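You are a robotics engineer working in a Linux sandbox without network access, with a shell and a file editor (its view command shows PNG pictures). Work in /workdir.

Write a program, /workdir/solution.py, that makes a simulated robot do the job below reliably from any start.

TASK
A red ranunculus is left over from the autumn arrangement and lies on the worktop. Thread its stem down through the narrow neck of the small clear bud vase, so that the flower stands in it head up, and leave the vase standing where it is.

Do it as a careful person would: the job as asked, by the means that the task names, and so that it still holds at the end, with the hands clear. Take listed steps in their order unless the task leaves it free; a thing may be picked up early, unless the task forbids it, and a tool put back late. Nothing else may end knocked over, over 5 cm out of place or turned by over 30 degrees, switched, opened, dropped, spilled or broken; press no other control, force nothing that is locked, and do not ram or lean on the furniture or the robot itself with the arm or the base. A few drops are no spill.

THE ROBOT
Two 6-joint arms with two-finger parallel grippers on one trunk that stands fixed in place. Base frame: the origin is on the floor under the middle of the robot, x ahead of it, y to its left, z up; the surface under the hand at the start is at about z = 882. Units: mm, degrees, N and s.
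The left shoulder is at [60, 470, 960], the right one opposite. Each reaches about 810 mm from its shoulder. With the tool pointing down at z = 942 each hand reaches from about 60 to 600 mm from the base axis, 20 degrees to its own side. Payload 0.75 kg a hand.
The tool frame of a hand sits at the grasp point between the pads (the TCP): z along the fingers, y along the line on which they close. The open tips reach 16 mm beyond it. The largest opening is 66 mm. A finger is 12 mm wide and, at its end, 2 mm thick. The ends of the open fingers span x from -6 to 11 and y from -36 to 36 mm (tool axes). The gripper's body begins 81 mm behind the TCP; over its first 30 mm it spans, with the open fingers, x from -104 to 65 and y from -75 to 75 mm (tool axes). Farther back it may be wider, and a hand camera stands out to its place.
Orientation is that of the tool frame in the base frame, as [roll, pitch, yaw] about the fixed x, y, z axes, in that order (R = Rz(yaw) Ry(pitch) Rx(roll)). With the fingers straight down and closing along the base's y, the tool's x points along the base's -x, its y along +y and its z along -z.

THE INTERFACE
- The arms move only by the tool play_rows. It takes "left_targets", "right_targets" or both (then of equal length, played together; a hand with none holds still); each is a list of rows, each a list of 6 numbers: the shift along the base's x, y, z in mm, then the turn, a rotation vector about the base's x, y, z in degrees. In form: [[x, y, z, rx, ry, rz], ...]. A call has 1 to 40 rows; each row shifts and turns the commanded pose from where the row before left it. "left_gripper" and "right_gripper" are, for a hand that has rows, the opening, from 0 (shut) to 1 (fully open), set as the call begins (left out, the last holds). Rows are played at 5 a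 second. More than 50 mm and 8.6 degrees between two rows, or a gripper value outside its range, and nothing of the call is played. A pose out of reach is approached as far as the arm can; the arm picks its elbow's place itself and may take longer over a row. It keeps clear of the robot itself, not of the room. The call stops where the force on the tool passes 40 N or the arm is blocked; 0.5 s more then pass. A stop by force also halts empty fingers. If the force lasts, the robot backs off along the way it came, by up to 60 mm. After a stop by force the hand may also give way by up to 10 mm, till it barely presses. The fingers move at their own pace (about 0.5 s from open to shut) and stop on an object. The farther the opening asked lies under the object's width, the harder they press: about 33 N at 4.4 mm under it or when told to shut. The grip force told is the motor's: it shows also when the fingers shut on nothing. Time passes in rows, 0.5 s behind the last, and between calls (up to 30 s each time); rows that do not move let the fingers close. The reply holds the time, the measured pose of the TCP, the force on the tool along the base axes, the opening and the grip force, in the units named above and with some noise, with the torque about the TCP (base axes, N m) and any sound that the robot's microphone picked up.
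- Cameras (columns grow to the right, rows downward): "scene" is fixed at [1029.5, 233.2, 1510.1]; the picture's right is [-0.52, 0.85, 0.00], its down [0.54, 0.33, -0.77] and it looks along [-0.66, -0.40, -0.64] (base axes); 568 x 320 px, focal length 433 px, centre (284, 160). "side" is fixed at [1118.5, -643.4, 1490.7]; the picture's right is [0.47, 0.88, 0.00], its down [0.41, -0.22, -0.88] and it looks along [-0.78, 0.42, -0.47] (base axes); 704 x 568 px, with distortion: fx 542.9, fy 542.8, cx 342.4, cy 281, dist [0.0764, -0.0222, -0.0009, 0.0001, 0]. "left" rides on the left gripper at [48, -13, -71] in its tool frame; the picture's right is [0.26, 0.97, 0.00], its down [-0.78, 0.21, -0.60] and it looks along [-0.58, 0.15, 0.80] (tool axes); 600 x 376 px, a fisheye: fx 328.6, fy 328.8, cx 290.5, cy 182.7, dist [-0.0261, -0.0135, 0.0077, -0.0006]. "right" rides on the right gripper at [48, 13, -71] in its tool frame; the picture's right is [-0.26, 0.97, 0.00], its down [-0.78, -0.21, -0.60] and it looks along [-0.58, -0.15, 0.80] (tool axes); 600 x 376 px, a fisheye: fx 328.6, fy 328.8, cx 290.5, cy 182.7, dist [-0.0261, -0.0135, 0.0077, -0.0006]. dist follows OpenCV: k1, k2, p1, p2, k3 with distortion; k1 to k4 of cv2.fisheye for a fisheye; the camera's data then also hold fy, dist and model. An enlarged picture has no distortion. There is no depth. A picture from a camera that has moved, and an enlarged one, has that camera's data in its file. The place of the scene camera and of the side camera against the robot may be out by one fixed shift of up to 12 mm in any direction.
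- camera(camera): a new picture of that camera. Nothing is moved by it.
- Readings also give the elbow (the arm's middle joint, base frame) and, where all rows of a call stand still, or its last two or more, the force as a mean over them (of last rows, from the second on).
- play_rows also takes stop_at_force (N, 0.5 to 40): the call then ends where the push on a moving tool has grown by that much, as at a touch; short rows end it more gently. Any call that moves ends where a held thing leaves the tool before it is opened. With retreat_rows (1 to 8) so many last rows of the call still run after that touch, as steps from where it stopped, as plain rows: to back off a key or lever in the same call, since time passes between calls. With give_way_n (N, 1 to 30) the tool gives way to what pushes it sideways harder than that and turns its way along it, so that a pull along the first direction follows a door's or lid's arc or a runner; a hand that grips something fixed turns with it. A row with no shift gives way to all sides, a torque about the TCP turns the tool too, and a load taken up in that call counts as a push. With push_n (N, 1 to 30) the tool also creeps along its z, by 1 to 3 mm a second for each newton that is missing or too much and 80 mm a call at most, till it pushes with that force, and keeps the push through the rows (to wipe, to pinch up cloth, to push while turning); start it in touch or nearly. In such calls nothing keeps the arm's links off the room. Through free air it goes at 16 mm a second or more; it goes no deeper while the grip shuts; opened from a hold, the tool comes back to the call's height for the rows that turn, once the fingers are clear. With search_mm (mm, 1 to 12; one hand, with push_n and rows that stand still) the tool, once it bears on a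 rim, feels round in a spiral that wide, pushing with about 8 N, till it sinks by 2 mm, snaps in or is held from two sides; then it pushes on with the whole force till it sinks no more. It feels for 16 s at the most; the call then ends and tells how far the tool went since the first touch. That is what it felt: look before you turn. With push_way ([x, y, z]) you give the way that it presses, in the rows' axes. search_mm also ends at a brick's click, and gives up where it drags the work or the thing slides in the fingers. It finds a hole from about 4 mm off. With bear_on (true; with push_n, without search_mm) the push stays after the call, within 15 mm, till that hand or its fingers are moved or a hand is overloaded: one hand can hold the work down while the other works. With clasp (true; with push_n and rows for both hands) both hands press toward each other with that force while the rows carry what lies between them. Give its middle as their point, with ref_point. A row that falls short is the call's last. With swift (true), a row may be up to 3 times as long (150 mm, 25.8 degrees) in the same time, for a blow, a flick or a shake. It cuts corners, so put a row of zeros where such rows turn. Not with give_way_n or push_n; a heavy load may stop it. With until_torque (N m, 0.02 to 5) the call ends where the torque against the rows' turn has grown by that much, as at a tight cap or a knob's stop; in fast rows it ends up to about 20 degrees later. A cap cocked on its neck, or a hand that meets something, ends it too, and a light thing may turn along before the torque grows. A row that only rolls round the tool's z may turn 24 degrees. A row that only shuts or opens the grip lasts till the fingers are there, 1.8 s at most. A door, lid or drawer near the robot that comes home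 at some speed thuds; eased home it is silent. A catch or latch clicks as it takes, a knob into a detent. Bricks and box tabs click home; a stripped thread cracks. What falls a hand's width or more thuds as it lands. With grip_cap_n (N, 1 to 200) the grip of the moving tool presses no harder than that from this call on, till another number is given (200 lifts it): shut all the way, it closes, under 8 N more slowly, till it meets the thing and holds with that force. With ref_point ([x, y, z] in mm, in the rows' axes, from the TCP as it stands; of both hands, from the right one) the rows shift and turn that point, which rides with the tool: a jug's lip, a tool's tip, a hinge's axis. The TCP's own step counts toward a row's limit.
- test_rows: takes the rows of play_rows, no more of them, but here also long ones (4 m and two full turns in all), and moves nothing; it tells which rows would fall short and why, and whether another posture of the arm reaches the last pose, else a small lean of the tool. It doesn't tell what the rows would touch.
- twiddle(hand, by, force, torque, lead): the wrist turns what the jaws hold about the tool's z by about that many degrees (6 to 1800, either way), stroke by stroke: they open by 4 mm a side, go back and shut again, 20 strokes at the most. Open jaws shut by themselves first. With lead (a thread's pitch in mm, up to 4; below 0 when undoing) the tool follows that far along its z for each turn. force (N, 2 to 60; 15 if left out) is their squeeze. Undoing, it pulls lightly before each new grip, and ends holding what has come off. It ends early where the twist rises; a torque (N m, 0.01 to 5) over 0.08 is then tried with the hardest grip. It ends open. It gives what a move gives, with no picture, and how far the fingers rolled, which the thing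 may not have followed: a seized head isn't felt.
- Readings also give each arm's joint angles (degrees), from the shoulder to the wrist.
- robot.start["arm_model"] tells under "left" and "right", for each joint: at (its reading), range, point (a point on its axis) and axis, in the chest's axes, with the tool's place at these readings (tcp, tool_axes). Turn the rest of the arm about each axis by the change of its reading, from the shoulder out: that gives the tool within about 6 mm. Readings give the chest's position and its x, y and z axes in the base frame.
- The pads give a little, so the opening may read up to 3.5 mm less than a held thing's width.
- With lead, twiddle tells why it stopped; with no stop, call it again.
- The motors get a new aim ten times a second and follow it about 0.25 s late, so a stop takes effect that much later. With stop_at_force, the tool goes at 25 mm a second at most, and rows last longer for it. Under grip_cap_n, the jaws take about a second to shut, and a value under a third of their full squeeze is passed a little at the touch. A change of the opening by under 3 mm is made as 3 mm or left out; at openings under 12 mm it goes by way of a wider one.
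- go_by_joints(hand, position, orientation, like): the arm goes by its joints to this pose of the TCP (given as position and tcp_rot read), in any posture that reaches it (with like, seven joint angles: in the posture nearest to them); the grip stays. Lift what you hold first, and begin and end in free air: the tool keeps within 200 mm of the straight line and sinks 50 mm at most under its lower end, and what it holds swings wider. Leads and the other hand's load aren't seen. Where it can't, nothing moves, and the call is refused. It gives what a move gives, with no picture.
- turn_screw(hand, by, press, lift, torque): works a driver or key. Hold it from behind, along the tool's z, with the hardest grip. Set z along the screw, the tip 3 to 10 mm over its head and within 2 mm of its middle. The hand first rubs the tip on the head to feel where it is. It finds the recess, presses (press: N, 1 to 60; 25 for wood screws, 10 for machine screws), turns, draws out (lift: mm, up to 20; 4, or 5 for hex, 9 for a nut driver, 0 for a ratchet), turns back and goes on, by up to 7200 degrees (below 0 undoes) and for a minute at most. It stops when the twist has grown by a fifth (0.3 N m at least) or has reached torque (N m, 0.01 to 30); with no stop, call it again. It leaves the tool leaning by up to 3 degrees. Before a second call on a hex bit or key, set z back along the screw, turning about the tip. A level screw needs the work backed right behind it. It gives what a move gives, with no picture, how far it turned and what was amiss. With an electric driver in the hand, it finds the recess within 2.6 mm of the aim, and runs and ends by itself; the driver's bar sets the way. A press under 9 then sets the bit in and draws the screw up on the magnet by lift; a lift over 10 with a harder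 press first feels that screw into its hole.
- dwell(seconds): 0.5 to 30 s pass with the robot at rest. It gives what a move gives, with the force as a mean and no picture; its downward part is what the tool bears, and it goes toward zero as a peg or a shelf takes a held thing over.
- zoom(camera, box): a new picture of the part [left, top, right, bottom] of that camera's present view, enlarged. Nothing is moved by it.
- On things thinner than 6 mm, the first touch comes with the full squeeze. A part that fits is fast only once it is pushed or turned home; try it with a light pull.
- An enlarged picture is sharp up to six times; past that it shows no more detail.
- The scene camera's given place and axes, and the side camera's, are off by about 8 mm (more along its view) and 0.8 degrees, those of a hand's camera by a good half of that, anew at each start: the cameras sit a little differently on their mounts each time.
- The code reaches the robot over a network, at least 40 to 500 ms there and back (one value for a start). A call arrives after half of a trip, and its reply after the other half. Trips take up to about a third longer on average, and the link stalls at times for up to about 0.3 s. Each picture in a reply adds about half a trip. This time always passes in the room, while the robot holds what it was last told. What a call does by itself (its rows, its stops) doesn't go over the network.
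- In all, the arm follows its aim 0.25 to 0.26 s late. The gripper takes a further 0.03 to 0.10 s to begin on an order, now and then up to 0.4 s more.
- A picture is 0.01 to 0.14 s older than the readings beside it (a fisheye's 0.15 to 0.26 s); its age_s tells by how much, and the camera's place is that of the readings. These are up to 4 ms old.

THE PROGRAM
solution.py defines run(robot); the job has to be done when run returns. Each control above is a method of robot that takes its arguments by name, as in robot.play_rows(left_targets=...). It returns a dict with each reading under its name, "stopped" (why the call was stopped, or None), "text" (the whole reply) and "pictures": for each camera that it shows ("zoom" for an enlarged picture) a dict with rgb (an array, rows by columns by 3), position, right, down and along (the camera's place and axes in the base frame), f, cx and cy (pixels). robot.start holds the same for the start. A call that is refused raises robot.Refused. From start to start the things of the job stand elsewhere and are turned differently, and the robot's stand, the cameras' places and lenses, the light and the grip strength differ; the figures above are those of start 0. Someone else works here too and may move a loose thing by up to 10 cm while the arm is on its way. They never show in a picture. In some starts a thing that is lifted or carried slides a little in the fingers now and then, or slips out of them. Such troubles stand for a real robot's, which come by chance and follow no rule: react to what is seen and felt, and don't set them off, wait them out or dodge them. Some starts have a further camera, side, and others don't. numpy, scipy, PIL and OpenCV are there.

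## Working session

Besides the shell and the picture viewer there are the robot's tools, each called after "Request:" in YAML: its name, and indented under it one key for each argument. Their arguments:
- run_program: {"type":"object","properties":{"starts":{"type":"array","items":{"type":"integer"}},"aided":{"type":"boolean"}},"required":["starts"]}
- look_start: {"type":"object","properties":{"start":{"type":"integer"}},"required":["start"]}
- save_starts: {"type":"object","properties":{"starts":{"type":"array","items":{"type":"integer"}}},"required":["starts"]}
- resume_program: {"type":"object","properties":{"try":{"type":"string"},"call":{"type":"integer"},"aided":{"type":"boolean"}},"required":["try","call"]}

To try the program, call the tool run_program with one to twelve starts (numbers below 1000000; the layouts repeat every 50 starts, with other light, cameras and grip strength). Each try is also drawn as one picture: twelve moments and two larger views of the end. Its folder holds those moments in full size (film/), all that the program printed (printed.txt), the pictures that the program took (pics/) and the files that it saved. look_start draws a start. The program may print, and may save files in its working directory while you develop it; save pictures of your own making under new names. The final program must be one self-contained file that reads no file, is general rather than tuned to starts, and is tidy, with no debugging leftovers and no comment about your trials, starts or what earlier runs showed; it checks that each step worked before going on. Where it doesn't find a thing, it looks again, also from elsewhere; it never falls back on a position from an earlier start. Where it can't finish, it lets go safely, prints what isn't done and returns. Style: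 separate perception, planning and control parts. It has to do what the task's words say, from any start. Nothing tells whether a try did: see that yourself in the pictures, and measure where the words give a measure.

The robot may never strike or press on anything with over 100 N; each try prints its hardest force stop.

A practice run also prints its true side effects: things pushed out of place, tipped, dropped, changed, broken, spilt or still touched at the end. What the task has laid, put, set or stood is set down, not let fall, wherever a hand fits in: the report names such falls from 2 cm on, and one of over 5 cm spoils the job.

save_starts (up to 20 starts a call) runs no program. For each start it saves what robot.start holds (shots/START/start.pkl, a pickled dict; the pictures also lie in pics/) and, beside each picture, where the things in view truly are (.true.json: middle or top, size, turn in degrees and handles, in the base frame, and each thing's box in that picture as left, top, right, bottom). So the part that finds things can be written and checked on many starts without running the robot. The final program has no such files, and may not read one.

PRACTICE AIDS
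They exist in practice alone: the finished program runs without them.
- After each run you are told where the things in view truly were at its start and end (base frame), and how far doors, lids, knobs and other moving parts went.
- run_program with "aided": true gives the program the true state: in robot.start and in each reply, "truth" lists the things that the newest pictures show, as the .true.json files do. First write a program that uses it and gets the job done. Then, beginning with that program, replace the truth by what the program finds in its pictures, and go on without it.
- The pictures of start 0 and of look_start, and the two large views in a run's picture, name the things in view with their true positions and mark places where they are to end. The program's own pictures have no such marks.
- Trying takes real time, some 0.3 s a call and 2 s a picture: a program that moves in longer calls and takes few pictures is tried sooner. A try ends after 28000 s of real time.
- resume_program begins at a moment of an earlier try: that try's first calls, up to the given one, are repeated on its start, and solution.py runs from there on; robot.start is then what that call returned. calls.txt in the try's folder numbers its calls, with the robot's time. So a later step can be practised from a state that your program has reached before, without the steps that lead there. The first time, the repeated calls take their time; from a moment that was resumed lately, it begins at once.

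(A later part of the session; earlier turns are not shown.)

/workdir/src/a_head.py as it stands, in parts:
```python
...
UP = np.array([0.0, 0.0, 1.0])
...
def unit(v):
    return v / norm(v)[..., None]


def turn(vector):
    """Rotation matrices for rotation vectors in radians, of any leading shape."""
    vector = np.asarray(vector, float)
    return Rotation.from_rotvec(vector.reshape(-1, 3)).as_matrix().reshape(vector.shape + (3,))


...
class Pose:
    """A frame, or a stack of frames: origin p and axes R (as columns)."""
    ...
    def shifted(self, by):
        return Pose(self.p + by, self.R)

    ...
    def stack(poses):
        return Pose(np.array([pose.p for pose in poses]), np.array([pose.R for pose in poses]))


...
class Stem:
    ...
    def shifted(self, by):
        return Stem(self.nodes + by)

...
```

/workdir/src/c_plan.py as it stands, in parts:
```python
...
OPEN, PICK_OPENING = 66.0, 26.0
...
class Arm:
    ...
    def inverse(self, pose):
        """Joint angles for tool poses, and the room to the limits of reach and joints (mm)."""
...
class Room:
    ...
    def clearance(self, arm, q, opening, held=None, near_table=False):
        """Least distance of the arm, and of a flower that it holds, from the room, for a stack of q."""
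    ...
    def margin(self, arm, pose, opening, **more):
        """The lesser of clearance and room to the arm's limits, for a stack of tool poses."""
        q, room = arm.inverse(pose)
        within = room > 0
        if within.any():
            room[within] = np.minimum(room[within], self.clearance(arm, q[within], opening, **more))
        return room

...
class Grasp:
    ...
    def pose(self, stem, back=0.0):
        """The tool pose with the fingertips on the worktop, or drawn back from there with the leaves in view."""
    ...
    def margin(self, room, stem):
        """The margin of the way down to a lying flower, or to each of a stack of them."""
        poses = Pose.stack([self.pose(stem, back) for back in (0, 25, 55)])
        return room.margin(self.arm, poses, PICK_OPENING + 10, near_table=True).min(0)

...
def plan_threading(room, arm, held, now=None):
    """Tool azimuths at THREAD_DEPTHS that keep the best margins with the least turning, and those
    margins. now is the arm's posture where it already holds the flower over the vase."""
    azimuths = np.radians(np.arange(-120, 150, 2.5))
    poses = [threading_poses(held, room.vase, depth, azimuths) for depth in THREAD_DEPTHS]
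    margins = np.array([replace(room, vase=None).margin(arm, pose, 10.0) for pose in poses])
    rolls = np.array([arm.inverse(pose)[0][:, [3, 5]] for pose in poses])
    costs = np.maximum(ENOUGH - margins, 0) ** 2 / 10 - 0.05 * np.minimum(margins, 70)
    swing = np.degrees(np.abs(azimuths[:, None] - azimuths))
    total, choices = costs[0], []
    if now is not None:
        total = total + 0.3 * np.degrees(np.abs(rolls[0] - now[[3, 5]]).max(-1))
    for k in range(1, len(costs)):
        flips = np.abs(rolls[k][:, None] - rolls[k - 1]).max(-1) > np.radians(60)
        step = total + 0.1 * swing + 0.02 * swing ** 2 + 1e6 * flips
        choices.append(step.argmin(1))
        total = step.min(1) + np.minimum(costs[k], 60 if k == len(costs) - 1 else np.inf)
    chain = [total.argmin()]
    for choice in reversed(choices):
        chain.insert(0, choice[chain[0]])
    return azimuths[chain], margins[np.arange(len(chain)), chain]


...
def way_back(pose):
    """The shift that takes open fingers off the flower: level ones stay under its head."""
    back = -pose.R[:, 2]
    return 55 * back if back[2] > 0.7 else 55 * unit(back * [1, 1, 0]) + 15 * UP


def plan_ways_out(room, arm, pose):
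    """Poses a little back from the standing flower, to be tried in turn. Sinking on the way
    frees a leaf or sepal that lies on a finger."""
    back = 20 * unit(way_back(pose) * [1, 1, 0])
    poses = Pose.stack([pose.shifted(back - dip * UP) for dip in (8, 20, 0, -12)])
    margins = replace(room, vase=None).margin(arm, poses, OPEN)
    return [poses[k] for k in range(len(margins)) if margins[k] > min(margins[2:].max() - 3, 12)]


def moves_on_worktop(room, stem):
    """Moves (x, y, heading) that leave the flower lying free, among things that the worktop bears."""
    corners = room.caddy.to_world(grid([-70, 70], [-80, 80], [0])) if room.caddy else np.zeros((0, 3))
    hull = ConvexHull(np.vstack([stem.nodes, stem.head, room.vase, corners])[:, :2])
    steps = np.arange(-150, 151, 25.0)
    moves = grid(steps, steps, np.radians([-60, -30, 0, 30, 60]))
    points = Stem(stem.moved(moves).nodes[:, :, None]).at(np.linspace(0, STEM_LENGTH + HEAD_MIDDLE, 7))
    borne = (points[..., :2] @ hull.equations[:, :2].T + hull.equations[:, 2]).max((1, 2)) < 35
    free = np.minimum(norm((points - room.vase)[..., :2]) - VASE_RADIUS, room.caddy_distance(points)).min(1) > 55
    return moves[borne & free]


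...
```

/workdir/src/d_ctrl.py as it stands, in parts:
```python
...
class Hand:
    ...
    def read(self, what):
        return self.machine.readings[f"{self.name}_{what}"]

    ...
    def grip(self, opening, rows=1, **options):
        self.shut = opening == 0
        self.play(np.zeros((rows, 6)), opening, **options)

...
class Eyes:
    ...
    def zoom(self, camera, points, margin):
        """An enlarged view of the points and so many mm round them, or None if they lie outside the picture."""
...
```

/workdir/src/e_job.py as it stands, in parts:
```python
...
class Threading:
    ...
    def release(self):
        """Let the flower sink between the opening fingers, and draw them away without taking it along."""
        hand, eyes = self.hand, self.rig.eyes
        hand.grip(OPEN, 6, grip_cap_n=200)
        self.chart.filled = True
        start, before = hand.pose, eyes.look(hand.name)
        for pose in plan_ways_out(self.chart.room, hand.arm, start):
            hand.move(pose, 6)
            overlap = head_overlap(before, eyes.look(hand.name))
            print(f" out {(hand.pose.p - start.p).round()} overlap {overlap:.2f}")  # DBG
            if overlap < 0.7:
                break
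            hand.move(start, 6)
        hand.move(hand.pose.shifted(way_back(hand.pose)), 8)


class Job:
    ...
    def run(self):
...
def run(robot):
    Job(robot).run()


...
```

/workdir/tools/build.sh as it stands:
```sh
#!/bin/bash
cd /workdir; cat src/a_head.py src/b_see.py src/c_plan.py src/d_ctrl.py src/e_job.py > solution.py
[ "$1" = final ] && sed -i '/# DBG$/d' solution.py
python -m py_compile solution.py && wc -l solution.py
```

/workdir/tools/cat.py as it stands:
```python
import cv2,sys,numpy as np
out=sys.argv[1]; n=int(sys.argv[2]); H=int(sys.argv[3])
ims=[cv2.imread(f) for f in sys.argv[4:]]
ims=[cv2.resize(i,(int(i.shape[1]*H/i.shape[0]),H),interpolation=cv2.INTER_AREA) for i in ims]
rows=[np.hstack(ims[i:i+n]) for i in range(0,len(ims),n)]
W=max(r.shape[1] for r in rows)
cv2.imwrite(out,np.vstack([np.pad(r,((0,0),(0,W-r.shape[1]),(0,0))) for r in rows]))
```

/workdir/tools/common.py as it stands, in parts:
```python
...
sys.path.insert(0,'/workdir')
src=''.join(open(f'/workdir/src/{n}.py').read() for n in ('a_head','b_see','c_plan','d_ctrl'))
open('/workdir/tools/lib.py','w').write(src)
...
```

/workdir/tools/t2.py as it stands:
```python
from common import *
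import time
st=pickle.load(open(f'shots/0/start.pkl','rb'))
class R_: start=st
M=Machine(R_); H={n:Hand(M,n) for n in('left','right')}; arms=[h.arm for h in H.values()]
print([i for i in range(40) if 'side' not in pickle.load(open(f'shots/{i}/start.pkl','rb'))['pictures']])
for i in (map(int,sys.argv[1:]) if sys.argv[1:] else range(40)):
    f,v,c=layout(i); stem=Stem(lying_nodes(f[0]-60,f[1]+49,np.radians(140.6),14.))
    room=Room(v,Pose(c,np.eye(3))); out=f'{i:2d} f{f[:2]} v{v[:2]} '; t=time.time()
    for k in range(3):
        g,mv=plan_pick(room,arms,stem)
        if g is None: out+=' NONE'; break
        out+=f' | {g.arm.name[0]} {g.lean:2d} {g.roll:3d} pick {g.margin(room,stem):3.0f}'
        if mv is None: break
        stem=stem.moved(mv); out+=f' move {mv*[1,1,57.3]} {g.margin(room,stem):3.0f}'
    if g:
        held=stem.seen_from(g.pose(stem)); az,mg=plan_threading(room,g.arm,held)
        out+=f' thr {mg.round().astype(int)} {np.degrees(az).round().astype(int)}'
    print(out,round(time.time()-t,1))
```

```bash
cd /workdir; python3 - <<'EOF'
p='src/c_plan.py'; s=open(p).read()
s=s.replace('''    margins = np.array([replace(room, vase=None).margin(arm, pose, 10.0) for pose in poses])''','''    openings = [10.0] * (len(poses) - 1) + [OPEN]
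    margins = np.array([replace(room, vase=None).margin(arm, *stage) for stage in zip(poses, openings)])''')
open(p,'w').write(s)
EOF
timeout 550 python3 tools/t2.py 0 3 4 9 11 16 18 22 25 27 33 34 36 39 2>&1 | cut -c1-200; tools/build.sh
```

```text
[]
 0 f[510. -31.] v[601. 129.]  | r  0 -28 pick  50 move [-25.  75. -30.]  50 | l 18   0 pick  44 thr [35 31 37 23 18] [ 5 10 15 22 25] 0.7
 3 f[510. -81.] v[626.  68.]  | r  0 -15 pick  71 move [-25. 100. -30.]  38 | l 10 -15 pick  27 thr [21 13 20  9  6] [-18  -5   0   7  10] 0.7
 4 f[460. -81.] v[511.  82.]  | r  0   0 pick  33 thr [31 55 46 43 29] [72 72 72 72 75] 0.3
 9 f[460.  19.] v[354. 182.]  | l 18   0 pick  46 thr [52 60 52 40 24] [38 38 42 48 55] 0.3
11 f[510.  19.] v[495. 166.]  | l 25 -15 pick  36 thr [67 77 68 58 29] [18 20 22 22 22] 0.3
16 f[510. -31.] v[573. 116.]  | r  0 -15 pick  31 move [-25.  25.   0.]  30 | l 25   0 pick  35 thr [36 44 47 33 28] [ 2  7 12 18 22] 0.7
18 f[460. -31.] v[512. 125.]  | l 25   0 pick  29 thr [43 56 54 40 23] [15 18 22 28 30] 0.3
22 f[460. -81.] v[483.  85.]  | r  0   0 pick  33 thr [50 53 42 36 29] [75 75 78 80 80] 0.2
25 f[510.  19.] v[609. 179.]  | l 25   0 pick  39 thr [35 47 47 32 23] [10 15 20 25 30] 0.2
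27 f[460. -31.] v[497. 133.]  | l 25   0 pick  29 thr [40 60 52 42 16] [20 22 28 35 42] 0.2
33 f[510. -81.] v[593.  67.]  | r  0 -15 pick  71 move [-25. 100. -30.]  38 | l 10 -15 pick  27 thr [27 22 30 17 16] [-7  0  5 10 15] 0.6
34 f[460. -31.] v[559. 117.]  | l 25   0 pick  29 thr [29 47 50 35 28] [ 7 10 15 20 22] 0.2
36 f[460.  19.] v[511. 194.]  | l 18   0 pick  50 thr [34 50 38 33 11] [38 40 45 53 60] 0.2
39 f[460. -31.] v[534. 126.]  | l 25   0 pick  29 thr [38 49 48 39 25] [12 18 22 28 32] 0.3
1872 solution.py
```

```bash
cd /workdir; python3 - <<'EOF'
def sub(path, old, new, count=1):
    s=open(path).read()
    assert s.count(old)>=1, (path, old)
    open(path,'w').write(s.replace(old,new,count))
A,B,C,D,E=[f'src/{n}.py' for n in ('a_head','b_see','c_plan','d_ctrl','e_job')]
sub(C,'''    openings = [10.0] * (len(poses) - 1) + [OPEN]
    margins = np.array([replace(room, vase=None).margin(arm, *stage) for stage in zip(poses, openings)])''','''    margins = np.array([replace(room, vase=None).margin(arm, pose, 10.0) for pose in poses])''')
s=open(C).read()
a=s.index('def plan_ways_out'); b=s.index('def moves_on_worktop')
s=s[:a]+'''def plan_release(room, arm, pose):
    """The widest opening that there is room for, and poses a little back from the standing flower,
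    to be tried in turn. Sinking on the way frees a leaf or sepal that lies on a finger."""
    room = replace(room, vase=None)
    opening = next((wide for wide in (OPEN, 58.0) if room.clearance(arm, arm.inverse(pose)[0], wide) > 6), 50.0)
    back = 20 * unit(way_back(pose) * [1, 1, 0])
    poses = Pose.stack([pose.shifted(back - dip * UP) for dip in (8, 20, 0, -12)])
    margins = room.margin(arm, poses, opening)
    return opening, [poses[k] for k in range(len(margins)) if margins[k] > min(margins[2:].max() - 3, 8)]


'''+s[b:]
open(C,'w').write(s)
sub(E,'''        hand.grip(OPEN, 6, grip_cap_n=200)
''','''        opening, ways_out = plan_release(self.chart.room, hand.arm, hand.pose)
        hand.grip(opening, 5, grip_cap_n=200)
''')
sub(E,'for pose in plan_ways_out(self.chart.room, hand.arm, start):','for pose in ways_out:')
sub(E,'''print(f" out {(hand''','''print(f" open {opening} out {(hand''')
EOF
tools/build.sh
```

```text
1874 solution.py
```

Request:
run_program:
  starts: [12,62,51,57,58,59,60,61]

```text
start 12: the program ran to its end; ended at 125 s after 65 calls; force stops 0; side effects: none; picture: runs/025_start12/film.png
truly, at the start (base frame, mm): ranunculus middle [460.0, -81.0, 893.0], turned 115.0 degrees; bud vase top [344.0, 77.0, 892.0], turned -104.0 degrees; food waste caddy handle middle [386.0, 250.0, 1033.0], turned to -94.0 degrees (shut -94.0, open 94.0); food waste caddy lid middle [481.0, 250.0, 1075.0], turned to -0.0 degrees (shut 0.0, open 108.0); bud vase middle [344.0, 77.0, 955.0], turned -104.0 degrees; food waste caddy middle [480.0, 250.0, 974.0], turned 90.0 degrees
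truly, at the end (base frame, mm): ranunculus middle [344.0, 84.0, 1000.0], turned 166.0 degrees; bud vase top [344.0, 77.0, 892.0], turned -103.0 degrees; food waste caddy handle middle [386.0, 250.0, 1033.0], turned to -94.0 degrees (shut -94.0, open 94.0); food waste caddy lid middle [481.0, 250.0, 1075.0], turned to -0.0 degrees (shut 0.0, open 108.0); food waste caddy middle [480.0, 250.0, 974.0], turned 90.0 degrees
truly, parts that move: food waste caddy handle turns from -94 (shut) to 94 (open) degrees: -94 at the start, -94 to -94 on the way, -94 at the end; food waste caddy lid turns from 0 (shut) to 108 (open) degrees: -0 at the start, -0 to -0 on the way, -0 at the end; leaf mist bottle trigger turns from 0 (shut) to 20 (open) degrees: -0 at the start, -0 to -0 on the way, -0 at the end
['plan right 0 0 None', 'Starting over: no clear way for the right arm.', 'The flower stands in the vase.']

start 62: the program ran to its end; ended at 155 s after 83 calls; force stops 0; side effects: none; picture: runs/025_start62/film.png
truly, at the start (base frame, mm): ranunculus middle [460.0, -81.0, 893.0], turned 115.0 degrees; bud vase top [344.0, 77.0, 892.0], turned -104.0 degrees; food waste caddy handle middle [386.0, 250.0, 1033.0], turned to -94.0 degrees (shut -94.0, open 94.0); bud vase middle [344.0, 77.0, 955.0], turned -104.0 degrees; food waste caddy lid middle [481.0, 250.0, 1075.0], turned to -0.0 degrees (shut 0.0, open 108.0); food waste caddy middle [480.0, 250.0, 974.0], turned 90.0 degrees
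truly, at the end (base frame, mm): ranunculus middle [336.0, 76.0, 998.0], turned -93.0 degrees; bud vase top [344.0, 77.0, 892.0], turned -101.0 degrees; food waste caddy handle middle [386.0, 250.0, 1033.0], turned to -94.0 degrees (shut -94.0, open 94.0); food waste caddy lid middle [481.0, 250.0, 1075.0], turned to -0.0 degrees (shut 0.0, open 108.0); food waste caddy middle [480.0, 250.0, 974.0], turned 90.0 degrees
truly, parts that move: food waste caddy handle turns from -94 (shut) to 94 (open) degrees: -94 at the start, -94 to -94 on the way, -94 at the end; food waste caddy lid turns from 0 (shut) to 108 (open) degrees: -0 at the start, -0 to -0 on the way, -0 at the end; leaf mist bottle trigger turns from 0 (shut) to 20 (open) degrees: -0 at the start, -0 to -0 on the way, -0 at the end
['plan right 0 -15 None', 'The flower stands in the vase.']

start 51: the program ran to its end; ended at 119 s after 72 calls; force stops 0; side effects: none; picture: runs/025_start51/film.png
truly, at the start (base frame, mm): ranunculus middle [460.0, -31.0, 893.0], turned 115.0 degrees; bud vase top [468.0, 131.0, 892.0], turned 12.0 degrees; food waste caddy handle middle [386.0, 300.0, 1033.0], turned to -94.0 degrees (shut -94.0, open 94.0); food waste caddy lid middle [481.0, 300.0, 1075.0], turned to -0.0 degrees (shut 0.0, open 108.0); food waste caddy middle [480.0, 300.0, 974.0], turned 90.0 degrees; bud vase middle [468.0, 131.0, 955.0], turned 12.0 degrees
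truly, at the end (base frame, mm): ranunculus middle [472.0, 126.0, 998.0], turned 43.0 degrees; bud vase top [468.0, 131.0, 892.0], turned 12.0 degrees; food waste caddy handle middle [386.0, 300.0, 1033.0], turned to -94.0 degrees (shut -94.0, open 94.0); food waste caddy lid middle [481.0, 300.0, 1075.0], turned to -0.0 degrees (shut 0.0, open 108.0); food waste caddy middle [480.0, 300.0, 974.0], turned 90.0 degrees
truly, parts that move: food waste caddy handle turns from -94 (shut) to 94 (open) degrees: -94 at the start, -94 to -94 on the way, -94 at the end; food waste caddy lid turns from 0 (shut) to 108 (open) degrees: -0 at the start, -0 to -0 on the way, -0 at the end; leaf mist bottle trigger turns from 0 (shut) to 20 (open) degrees: -0 at the start, -0 to -0 on the way, -0 at the end
['plan right 0 -15 None', 'The flower stands in the vase.']

start 57: the program ran to its end; ended at 125 s after 86 calls; force stops 0; side effects: none; picture: runs/025_start57/film.png
truly, at the start (base frame, mm): ranunculus middle [460.0, -31.0, 893.0], turned 115.0 degrees; bud vase top [481.0, 106.0, 892.0], turned -172.0 degrees; food waste caddy handle middle [386.0, 300.0, 1033.0], turned to -94.0 degrees (shut -94.0, open 94.0); food waste caddy lid middle [481.0, 300.0, 1075.0], turned to -0.0 degrees (shut 0.0, open 108.0); food waste caddy middle [480.0, 300.0, 974.0], turned 90.0 degrees; bud vase middle [481.0, 106.0, 955.0], turned -172.0 degrees
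truly, at the end (base frame, mm): ranunculus middle [482.0, 99.0, 998.0], turned 3.0 degrees; bud vase top [481.0, 106.0, 892.0], turned -172.0 degrees; food waste caddy handle middle [386.0, 300.0, 1033.0], turned to -94.0 degrees (shut -94.0, open 94.0); food waste caddy lid middle [481.0, 300.0, 1075.0], turned to -0.0 degrees (shut 0.0, open 108.0); food waste caddy middle [480.0, 300.0, 974.0], turned 90.0 degrees
truly, parts that move: food waste caddy handle turns from -94 (shut) to 94 (open) degrees: -94 at the start, -94 to -94 on the way, -94 at the end; food waste caddy lid turns from 0 (shut) to 108 (open) degrees: -0 at the start, -0 to -0 on the way, -0 at the end; leaf mist bottle trigger turns from 0 (shut) to 20 (open) degrees: -0 at the start, -0 to -0 on the way, -0 at the end
['plan right 0 -15 None', 'The flower stands in the vase.']

start 58: the program ran to its end; ended at 118 s after 71 calls; force stops 0; side effects: none; picture: runs/025_start58/film.png
truly, at the start (base frame, mm): ranunculus middle [460.0, -31.0, 893.0], turned 115.0 degrees; bud vase top [407.0, 114.0, 892.0], turned 34.0 degrees; food waste caddy handle middle [386.0, 300.0, 1033.0], turned to -94.0 degrees (shut -94.0, open 94.0); food waste caddy lid middle [481.0, 300.0, 1075.0], turned to -0.0 degrees (shut 0.0, open 108.0); bud vase middle [407.0, 114.0, 955.0], turned 34.0 degrees; food waste caddy middle [480.0, 300.0, 974.0], turned 90.0 degrees
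truly, at the end (base frame, mm): ranunculus middle [410.0, 107.0, 999.0], turned 20.0 degrees; bud vase top [407.0, 114.0, 892.0], turned 35.0 degrees; food waste caddy handle middle [386.0, 300.0, 1033.0], turned to -94.0 degrees (shut -94.0, open 94.0); food waste caddy lid middle [481.0, 300.0, 1075.0], turned to -0.0 degrees (shut 0.0, open 108.0); food waste caddy middle [480.0, 300.0, 974.0], turned 90.0 degrees
truly, parts that move: food waste caddy handle turns from -94 (shut) to 94 (open) degrees: -94 at the start, -94 to -94 on the way, -94 at the end; food waste caddy lid turns from 0 (shut) to 108 (open) degrees: -0 at the start, -0 to -0 on the way, -0 at the end; leaf mist bottle trigger turns from 0 (shut) to 20 (open) degrees: -0 at the start, -0 to -0 on the way, -0 at the end
['plan right 0 -15 None', 'The flower stands in the vase.']

start 59: the program ran to its end; ended at 117 s after 83 calls; force stops 0; side effects: none; picture: runs/025_start59/film.png
truly, at the start (base frame, mm): ranunculus middle [460.0, 19.0, 893.0], turned 115.0 degrees; bud vase top [354.0, 182.0, 892.0], turned 73.0 degrees; food waste caddy handle middle [386.0, 350.0, 1033.0], turned to -94.0 degrees (shut -94.0, open 94.0); bud vase middle [354.0, 182.0, 955.0], turned 73.0 degrees; food waste caddy lid middle [481.0, 350.0, 1075.0], turned to -0.0 degrees (shut 0.0, open 108.0); food waste caddy middle [480.0, 350.0, 974.0], turned 90.0 degrees
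truly, at the end (base frame, mm): ranunculus middle [347.0, 177.0, 999.0], turned -69.0 degrees; bud vase top [354.0, 182.0, 892.0], turned 73.0 degrees; food waste caddy handle middle [386.0, 350.0, 1033.0], turned to -94.0 degrees (shut -94.0, open 94.0); food waste caddy lid middle [481.0, 350.0, 1075.0], turned to -0.0 degrees (shut 0.0, open 108.0); food waste caddy middle [480.0, 350.0, 974.0], turned 90.0 degrees; bud vase middle [354.0, 182.0, 955.0], turned 73.0 degrees
truly, parts that move: food waste caddy handle turns from -94 (shut) to 94 (open) degrees: -94 at the start, -94 to -94 on the way, -94 at the end; food waste caddy lid turns from 0 (shut) to 108 (open) degrees: -0 at the start, -0 to -0 on the way, -0 at the end; leaf mist bottle trigger turns from 0 (shut) to 20 (open) degrees: -0 at the start, -0 to -0 on the way, -0 at the end
['plan left 18 0 None', 'The flower stands in the vase.']

start 60: the program ran to its end; ended at 149 s after 94 calls; force stops 0; side effects: none; picture: runs/025_start60/film.png
truly, at the start (base frame, mm): ranunculus middle [460.0, -31.0, 893.0], turned 115.0 degrees; bud vase top [429.0, 113.0, 892.0], turned -83.0 degrees; food waste caddy handle middle [386.0, 300.0, 1033.0], turned to -94.0 degrees (shut -94.0, open 94.0); food waste caddy lid middle [481.0, 300.0, 1075.0], turned to -0.0 degrees (shut 0.0, open 108.0); food waste caddy middle [480.0, 300.0, 974.0], turned 90.0 degrees; bud vase middle [429.0, 113.0, 955.0], turned -83.0 degrees
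truly, at the end (base frame, mm): ranunculus middle [434.0, 107.0, 998.0], turned 42.0 degrees; bud vase top [429.0, 113.0, 892.0], turned -83.0 degrees; food waste caddy handle middle [386.0, 300.0, 1033.0], turned to -94.0 degrees (shut -94.0, open 94.0); food waste caddy lid middle [481.0, 300.0, 1075.0], turned to -0.0 degrees (shut 0.0, open 108.0); food waste caddy middle [480.0, 300.0, 974.0], turned 90.0 degrees
truly, parts that move: food waste caddy handle turns from -94 (shut) to 94 (open) degrees: -94 at the start, -94 to -94 on the way, -94 at the end; food waste caddy lid turns from 0 (shut) to 108 (open) degrees: -0 at the start, -0 to -0 on the way, -0 at the end; leaf mist bottle trigger turns from 0 (shut) to 20 (open) degrees: -0 at the start, -0 to -0 on the way, -0 at the end
['plan right 0 -15 None', 'The flower stands in the vase.']

start 61: the program ran to its end; ended at 141 s after 85 calls; force stops 0; side effects: none; picture: runs/025_start61/film.png
truly, at the start (base frame, mm): ranunculus middle [510.0, 19.0, 893.0], turned 115.0 degrees; bud vase top [495.0, 166.0, 892.0], turned -16.0 degrees; food waste caddy handle middle [436.0, 350.0, 1033.0], turned to -94.0 degrees (shut -94.0, open 94.0); food waste caddy lid middle [531.0, 350.0, 1075.0], turned to -0.0 degrees (shut 0.0, open 108.0); bud vase middle [495.0, 166.0, 955.0], turned -16.0 degrees; food waste caddy middle [530.0, 350.0, 974.0], turned 90.0 degrees
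truly, at the end (base frame, mm): ranunculus middle [502.0, 164.0, 998.0], turned 77.0 degrees; bud vase top [495.0, 166.0, 892.0], turned -16.0 degrees; food waste caddy handle middle [436.0, 350.0, 1033.0], turned to -94.0 degrees (shut -94.0, open 94.0); food waste caddy lid middle [531.0, 350.0, 1075.0], turned to -0.0 degrees (shut 0.0, open 108.0); food waste caddy middle [530.0, 350.0, 974.0], turned 90.0 degrees
truly, parts that move: food waste caddy handle turns from -94 (shut) to 94 (open) degrees: -94 at the start, -94 to -94 on the way, -94 at the end; food waste caddy lid turns from 0 (shut) to 108 (open) degrees: -0 at the start, -0 to -0 on the way, -0 at the end; leaf mist bottle trigger turns from 0 (shut) to 20 (open) degrees: -0 at the start, -0 to -0 on the way, -0 at the end
['plan left 30 -15 None', 'The flower stands in the vase.']
```

```bash
cd /workdir; cut -c1-200 runs/025_start12/log.txt | tail -8; cat > tools/brief.sh <<'EOF'
#!/bin/bash
for d in "$@"; do echo "$(basename $d) al$(grep -o "along [-0-9.]*" $d/log.txt | tail -1 | cut -c6-) pads $(grep -o "pads [0-9]*" $d/log.txt | awk '{print $2}' | head -4| tr '\n' ' ') hold $(grep -o "hold [0-9]*" $d/log.txt | awk '{print $2}' | head -7| tr '\n' ' ') off $(grep -o "off [0-9.]* hold" $d/log.txt | awk '{print $2}' | head -8| tr '\n' ' ') $(grep -o "open .*overlap.*" $d/log.txt | tr -s ' ' | tr '\n' ' ') $(grep -o "final end.*" $d/log.txt | tr -s ' '| tail -1)"; done
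EOF
chmod +x tools/brief.sh; tools/brief.sh runs/025_*; ls runs/025_start62/pics | head -30 | tr '\n' ' '
```

```text
  threading [71. 69. 48. 38. 36.] [35. 35. 35. 35. 35.]
  scene 0.64 0.79 81  side 0.56 0.01 27 miss 0.2 spread 0.38 | shift [-1. -2.] depth 15 off 1.4 hold 95
  scene 0.66 0.80 76  side 0.59 0.38 28 miss 0.3 spread 0.38 | shift [ 1. -1.] depth 44 off 1.6 hold 96
  scene 0.63 0.68 71  side 0.56 0.35 27 miss 0.2 spread 0.38 | shift [-2. -3.] depth 67 off 2.5 hold 96
 open 66.0 out [-16. -12. -10.] overlap 0.00
Starting over: no clear way for the right arm.
 V?0.41>0.64/0.71 V0.64[344  67]  scene 0.62 0.72 108  side 0.83 0.68 97 miss 0.5 spread 0.32 | final end [-4.3 20.6 19.8] off 6.1 head [1, 1]
The flower stands in the vase.
025_start12 al -3.6 pads 19 18  hold 94 95 95 96 96  off 15.4 2.1 1.4 1.6 2.5  open 66.0 out [-16. -12. -10.] overlap 0.00  final end [-4.3 20.6 19.8] off 6.1 head [1, 1]
025_start51 al -0.8 pads 27 27  hold 104 98 99 98 98 98  off 13.6 1.8 2.2 2.0 1.0 1.8  open 66.0 out [-15. -12. -12.] overlap 0.10  final end [ 5.2 -20.1 22.6] off 3.5 head [1, 1]
025_start57 al 2.7 pads 17 11  hold 106 103 102 102 102 102  off 13.4 3.6 0.3 1.5 2.0 2.1  open 66.0 out [-17. -11. -8.] overlap 0.25  final end [ 0.5 -21.4 20.5] off 3.6 head [1, 1, 1]
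025_start58 al 1.3 pads 27 23  hold 99 97 98 98 98  off 20.4 1.0 0.9 1.8 3.7  open 66.0 out [-18. -9. -16.] overlap 0.00  final end [ 7.8 -18. 20.7] off 4.3 head [1, 1, 1]
025_start59 al 2.9 pads 26 26  hold 117 106 105 105 105 105  off 19.6 2.6 0.3 1.3 0.6 1.8  open 66.0 out [-20. -7. -5.] overlap 0.27  final end [-18.4 -10.5 22.3] off 3.4 head [1, 1, 1]
025_start60 al 0.1 pads 27 27  hold 99 96 94 93 94 94 94  off 10.5 3.2 1.9 3.2 1.4 2.5 3.7 3.8  open 66.0 out [-16. -11. -9.] overlap 0.26  final end [ -2. -23.9 11. ] off 8.1 head [1, 1, 1]
025_start61 al 4.4 pads 27 25  hold 85 83 86 85 85 85 85  off 12.2 6.3 3.2 0.4 2.9 5.4 3.7  open 66.0 out [-18. -10. -6.] overlap 0.13  final end [ 16.5 -13.3 24.8] off 6.0 head [1, 1]
025_start62 al -3.2 pads 13 17  hold 86 89 89 90 89  off 12.3 2.1 1.8 0.8 3.4  open 66.0 out [-17. -14. -0.] overlap 0.00  final end [-21.5 -0.6 22.1] off 3.5 head [1, 1, 1]
000_left.json 000_left.png 000_right.json 000_right.png 000_scene.json 000_scene.png 000_side.json 000_side.png 006_zoom.json 006_zoom.png 007_zoom.json 007_zoom.png 008_zoom.json 008_zoom.png 009_zoom.json 009_zoom.png 010_zoom.json 010_zoom.png 015_zoom.json 015_zoom.png 016_zoom.json 016_zoom.png 017_zoom.json 017_zoom.png 018_zoom.json 018_zoom.png 019_zoom.json 019_zoom.png 021_right.json 021_right.png 
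```

```bash
cd /workdir; for s in 12 58 62 61 59; do ls runs/025_start$s/pics/*_{right,left}.png | sort | tr '\n' ' ' | sed 's#runs/025_start[0-9]*/pics/##g'; echo; done; python3 - <<'EOF'
import glob,subprocess
fs=[]
for s,h in ((12,'right'),(58,'right'),(62,'right'),(61,'left'),(59,'left')):
    fs+=sorted(glob.glob(f'runs/025_start{s}/pics/*_{h}.png'))[-3:]
subprocess.run(['python3','tools/cat.py','/tmp/a.png','3','250']+fs)
EOF
```

```text
000_left.png 000_right.png 017_right.png 020_right.png 031_right.png 035_right.png 042_right.png 069_right.png 072_right.png 
000_left.png 000_right.png 014_right.png 016_right.png 028_right.png 032_right.png 038_right.png 076_right.png 079_right.png 
000_left.png 000_right.png 021_right.png 023_right.png 026_right.png 035_right.png 039_right.png 049_right.png 093_right.png 096_right.png 
000_left.png 000_right.png 015_left.png 018_left.png 033_left.png 039_left.png 048_left.png 052_left.png 057_left.png 098_left.png 100_left.png 
000_left.png 000_right.png 021_left.png 024_left.png 034_left.png 038_left.png 045_left.png 087_left.png 090_left.png 
```

View /tmp/a.png

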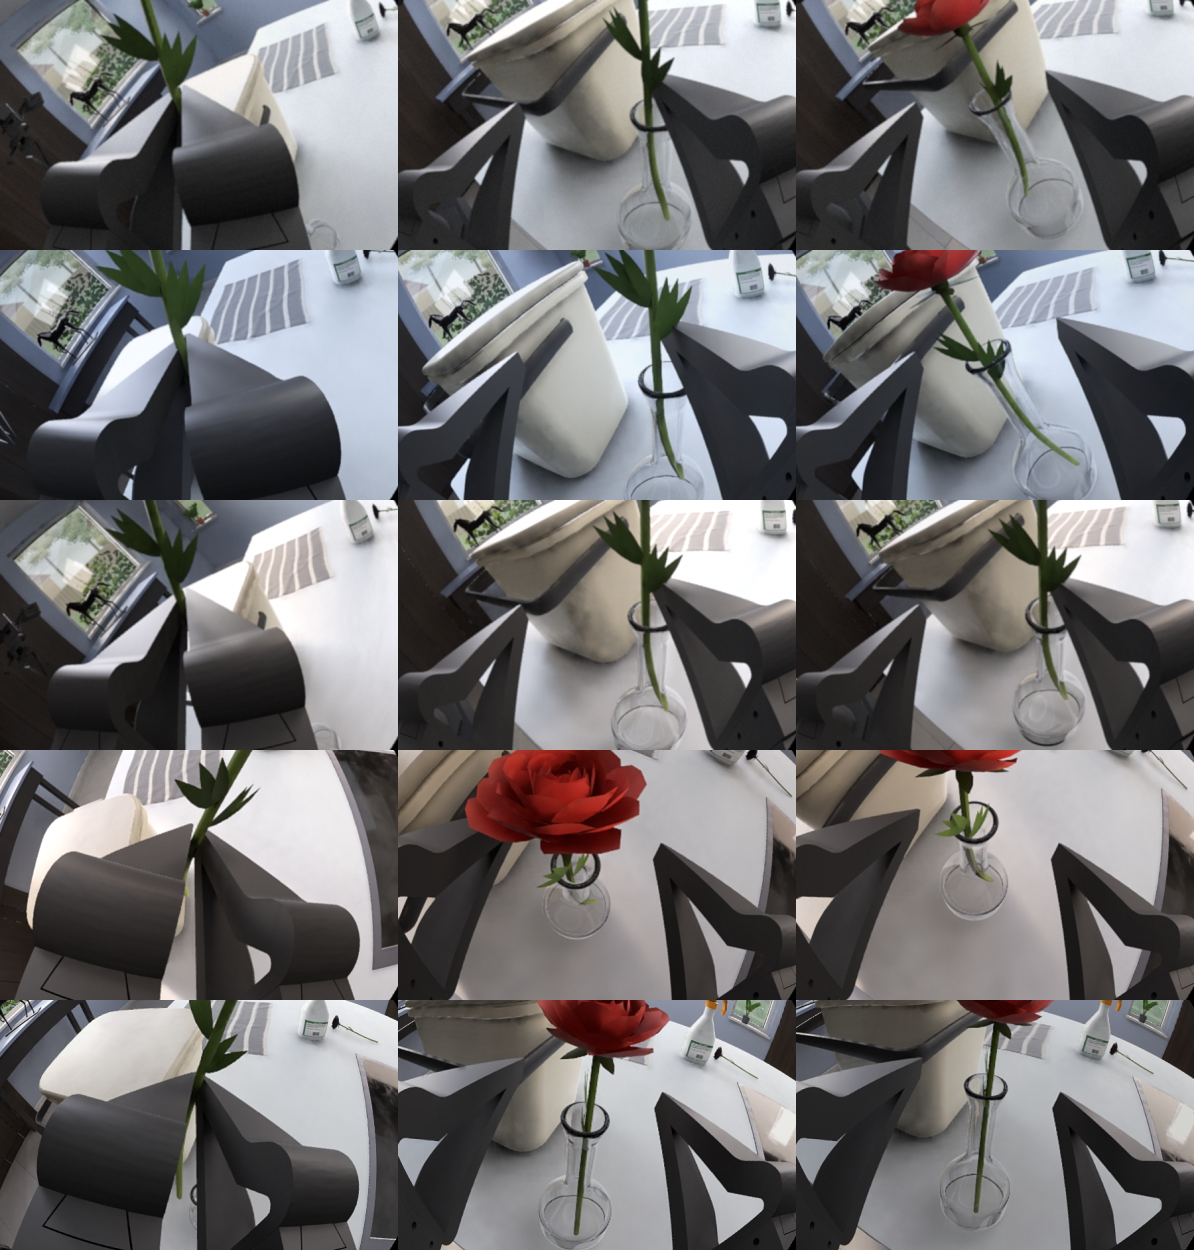

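```bash
cd /workdir; for s in 12 58 62 51 57 60; do echo -n "$s: "; grep -n -B3 camera runs/025_start$s/calls.txt | tail -9 | cut -d- -f2- | cut -d: -f2- | tr '\n' '|'; echo; done; cat > /tmp/exp.py <<'EOF'
import numpy as np
def show(robot, tag):
    r2 = robot.camera(camera=H)
    tr = {t["name"][:4]: t for t in r2.get("truth", []) if "centre" in t and t["centre"][0] < 700}
    f, v = tr.get("ranu"), tr.get("bud ")
    print(tag, f and f["centre"][2], v and v.get("tilt"), end=" | ")
def run(robot):
    global H
    H = "right" if robot.start.get("right_width", 0) < 10 else "left"
    show(robot, "0")
    for o in SEQ:
        robot.play_rows(**{H+"_targets": [[0]*6]*2, H+"_gripper": o/66}, **KW)
        show(robot, o)
KW = {}
EOF
cp /tmp/exp.py solution.py; echo 'SEQ=(14,18,22,26,30,34,40,50,66)' >> solution.py
```

```text
12: 31 68.1 s play_rows|32 68.4 s camera|-|52 92.9 s play_rows|53 94.2 s play_rows|54 96.5 s play_rows|55 96.8 s camera|56 99.6 s play_rows|57 99.9 s camera|
58: 29 60.9 s play_rows|30 61.0 s camera|-|59 92.9 s play_rows|60 93.9 s play_rows|61 96.2 s play_rows|62 96.3 s camera|63 99.8 s play_rows|64 100.0 s camera|
62: 37 76.8 s play_rows|38 77.2 s camera|-|71 126.0 s play_rows|72 127.4 s play_rows|73 129.8 s play_rows|74 130.2 s camera|75 133.4 s play_rows|76 133.9 s camera|
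51: 28 58.2 s play_rows|29 58.3 s camera|-|62 98.0 s play_rows|63 99.0 s play_rows|64 101.5 s play_rows|65 101.6 s camera|66 104.7 s play_rows|67 104.8 s camera|
57: 32 61.5 s play_rows|33 61.5 s camera|-|74 102.1 s play_rows|75 103.5 s play_rows|76 105.4 s play_rows|77 105.5 s camera|78 108.1 s play_rows|79 108.2 s camera|
60: 28 61.1 s play_rows|29 61.2 s camera|-|82 121.5 s play_rows|83 122.6 s play_rows|84 125.0 s play_rows|85 125.2 s camera|86 127.8 s play_rows|87 127.9 s camera|
```

Request:
resume_program:
  try: "025_start12"
  call: 53
  aided: true

```text
start 12: the program ran to its end; ended at 112 s after 19 calls; force stops 0; side effects: none; picture: runs/026_start12/film.png
truly, at the start (base frame, mm): ranunculus middle [460.0, -81.0, 893.0], turned 115.0 degrees; bud vase top [344.0, 77.0, 892.0], turned -104.0 degrees; food waste caddy handle middle [386.0, 250.0, 1033.0], turned to -94.0 degrees (shut -94.0, open 94.0); food waste caddy lid middle [481.0, 250.0, 1075.0], turned to -0.0 degrees (shut 0.0, open 108.0); bud vase middle [344.0, 77.0, 955.0], turned -104.0 degrees; food waste caddy middle [480.0, 250.0, 974.0], turned 90.0 degrees
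truly, at the end (base frame, mm): ranunculus middle [338.0, 71.0, 998.0], turned -44.0 degrees; bud vase top [344.0, 77.0, 892.0], turned -103.0 degrees; bud vase middle [344.0, 77.0, 955.0], turned -103.0 degrees; food waste caddy handle middle [386.0, 250.0, 1033.0], turned to -94.0 degrees (shut -94.0, open 94.0); food waste caddy lid middle [481.0, 250.0, 1075.0], turned to -0.0 degrees (shut 0.0, open 108.0); food waste caddy middle [480.0, 250.0, 974.0], turned 90.0 degrees
truly, parts that move: food waste caddy handle turns from -94 (shut) to 94 (open) degrees: -94 at the start, -94 to -94 on the way, -94 at the end; food waste caddy lid turns from 0 (shut) to 108 (open) degrees: -0 at the start, -0 to -0 on the way, -0 at the end; leaf mist bottle trigger turns from 0 (shut) to 20 (open) degrees: -0 at the start, -0 to -0 on the way, -0 at the end
0 1037.0 0 | 14 1028.0 2 | 18 998.0 0 | 22 998.0 0 | 26 998.0 0 | 30 998.0 0 | 34 998.0 0 | 40 998.0 0 | 50 998.0 0 | 66 998.0 0 |
```

Request:
resume_program:
  try: "025_start58"
  call: 60
  aided: true

```text
start 58: the program ran to its end; ended at 107 s after 19 calls; force stops 0; side effects: stem is still touched; bud vase is still touched; picture: runs/027_start58/film.png
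truly, at the start (base frame, mm): ranunculus middle [460.0, -31.0, 893.0], turned 115.0 degrees; bud vase top [407.0, 114.0, 892.0], turned 34.0 degrees; food waste caddy handle middle [386.0, 300.0, 1033.0], turned to -94.0 degrees (shut -94.0, open 94.0); food waste caddy lid middle [481.0, 300.0, 1075.0], turned to -0.0 degrees (shut 0.0, open 108.0); bud vase middle [407.0, 114.0, 955.0], turned 34.0 degrees; food waste caddy middle [480.0, 300.0, 974.0], turned 90.0 degrees
truly, at the end (base frame, mm): ranunculus middle [424.0, 84.0, 1030.0], turned 19.0 degrees; bud vase top [409.0, 112.0, 896.0], turned 35.0 degrees; bud vase middle [415.0, 102.0, 958.0], turned 35.0 degrees; food waste caddy handle middle [386.0, 300.0, 1033.0], turned to -94.0 degrees (shut -94.0, open 94.0); food waste caddy lid middle [481.0, 300.0, 1075.0], turned to -0.0 degrees (shut 0.0, open 108.0); food waste caddy middle [480.0, 300.0, 974.0], turned 90.0 degrees
truly, parts that move: food waste caddy handle turns from -94 (shut) to 94 (open) degrees: -94 at the start, -94 to -94 on the way, -94 at the end; food waste caddy lid turns from 0 (shut) to 108 (open) degrees: -0 at the start, -0 to -0 on the way, -0 at the end; leaf mist bottle trigger turns from 0 (shut) to 20 (open) degrees: -0 at the start, -0 to -0 on the way, -0 at the end
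0 1042.0 0 | 14 1034.0 2 | 18 1033.0 2 | 22 1033.0 3 | 26 1030.0 3 | 30 1030.0 4 | 34 1030.0 5 | 40 1031.0 6 | 50 1031.0 8 | 66 1030.0 11 |
```

Request:
resume_program:
  try: "025_start62"
  call: 72
  aided: true

```text
start 62: the program ran to its end; ended at 148 s after 19 calls; force stops 0; side effects: stem is still touched; bud vase is still touched; picture: runs/028_start62/film.png
truly, at the start (base frame, mm): ranunculus middle [460.0, -81.0, 893.0], turned 115.0 degrees; bud vase top [344.0, 77.0, 892.0], turned -104.0 degrees; food waste caddy handle middle [386.0, 250.0, 1033.0], turned to -94.0 degrees (shut -94.0, open 94.0); bud vase middle [344.0, 77.0, 955.0], turned -104.0 degrees; food waste caddy lid middle [481.0, 250.0, 1075.0], turned to -0.0 degrees (shut 0.0, open 108.0); food waste caddy middle [480.0, 250.0, 974.0], turned 90.0 degrees
truly, at the end (base frame, mm): ranunculus middle [360.0, 50.0, 1000.0], turned -25.0 degrees; bud vase top [347.0, 74.0, 897.0], turned -104.0 degrees; bud vase middle [356.0, 64.0, 958.0], turned -104.0 degrees; food waste caddy handle middle [386.0, 250.0, 1033.0], turned to -94.0 degrees (shut -94.0, open 94.0); food waste caddy lid middle [481.0, 250.0, 1075.0], turned to -0.0 degrees (shut 0.0, open 108.0); food waste caddy middle [480.0, 250.0, 974.0], turned 90.0 degrees
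truly, parts that move: food waste caddy handle turns from -94 (shut) to 94 (open) degrees: -94 at the start, -94 to -94 on the way, -94 at the end; food waste caddy lid turns from 0 (shut) to 108 (open) degrees: -0 at the start, -0 to -0 on the way, -0 at the end; leaf mist bottle trigger turns from 0 (shut) to 20 (open) degrees: -0 at the start, -0 to -0 on the way, -0 at the end
0 1040.0 0 | 14 1026.0 2 | 18 1026.0 3 | 22 1026.0 4 | 26 1000.0 4 | 30 1000.0 5 | 34 1000.0 6 | 40 1000.0 7 | 50 1000.0 9 | 66 1000.0 13 |
```

```bash
cd /workdir; cat > solution.py <<'EOF'
import numpy as np
def look(robot, v):
    for cam in ("side","scene"):
        p = robot.camera(camera=cam)["pictures"][cam]
        d = np.array(v) - p["position"]
        z = d @ p["along"]; u = p["cx"] + p["f"]*(d @ p["right"])/z; w = p["cy"] + p["f"]*(d @ p["down"])/z
        r = 75*p["f"]/z
        robot.zoom(camera=cam, box=[int(u-r), int(w-r), int(u+r), int(w+r)])
    robot.camera(camera="right"); robot.camera(camera="left")
def run(robot):
    print(robot.start["right_position"], robot.start["right_tcp_rot"], robot.start["right_contact_force"])
    look(robot, [344,77,1040])
    for o in (14,40):
        robot.play_rows(right_targets=[[0]*6]*2, right_gripper=o/66)
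    look(robot, [344,77,1040])
EOF
```

```text
(no output)
```

Request:
resume_program:
  try: "025_start62"
  call: 72

```text
start 62: the program ran to its end; ended at 139 s after 14 calls; force stops 0; side effects: stem is still touched; bud vase is still touched; picture: runs/029_start62/film.png
truly, at the start (base frame, mm): ranunculus middle [460.0, -81.0, 893.0], turned 115.0 degrees; bud vase top [344.0, 77.0, 892.0], turned -104.0 degrees; food waste caddy handle middle [386.0, 250.0, 1033.0], turned to -94.0 degrees (shut -94.0, open 94.0); bud vase middle [344.0, 77.0, 955.0], turned -104.0 degrees; food waste caddy lid middle [481.0, 250.0, 1075.0], turned to -0.0 degrees (shut 0.0, open 108.0); food waste caddy middle [480.0, 250.0, 974.0], turned 90.0 degrees
truly, at the end (base frame, mm): ranunculus middle [356.0, 56.0, 1027.0], turned 11.0 degrees; bud vase top [345.0, 76.0, 895.0], turned -104.0 degrees; bud vase middle [351.0, 70.0, 957.0], turned -104.0 degrees; food waste caddy handle middle [386.0, 250.0, 1033.0], turned to -94.0 degrees (shut -94.0, open 94.0); food waste caddy lid middle [481.0, 250.0, 1075.0], turned to -0.0 degrees (shut 0.0, open 108.0); food waste caddy middle [480.0, 250.0, 974.0], turned 90.0 degrees
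truly, parts that move: food waste caddy handle turns from -94 (shut) to 94 (open) degrees: -94 at the start, -94 to -94 on the way, -94 at the end; food waste caddy lid turns from 0 (shut) to 108 (open) degrees: -0 at the start, -0 to -0 on the way, -0 at the end
[352.3, 55.6, 1034.1] [-115.6, -77.5, -27.4] [-2.5, -1.7, 6.6]
```

```bash
cd /workdir; d=$(ls -d runs/*_start62 | tail -1); python3 tools/cat.py /tmp/a.png 4 420 $(ls $d/pics/*.png | grep -v -e side -e scene)
```

```text
(no output)
```

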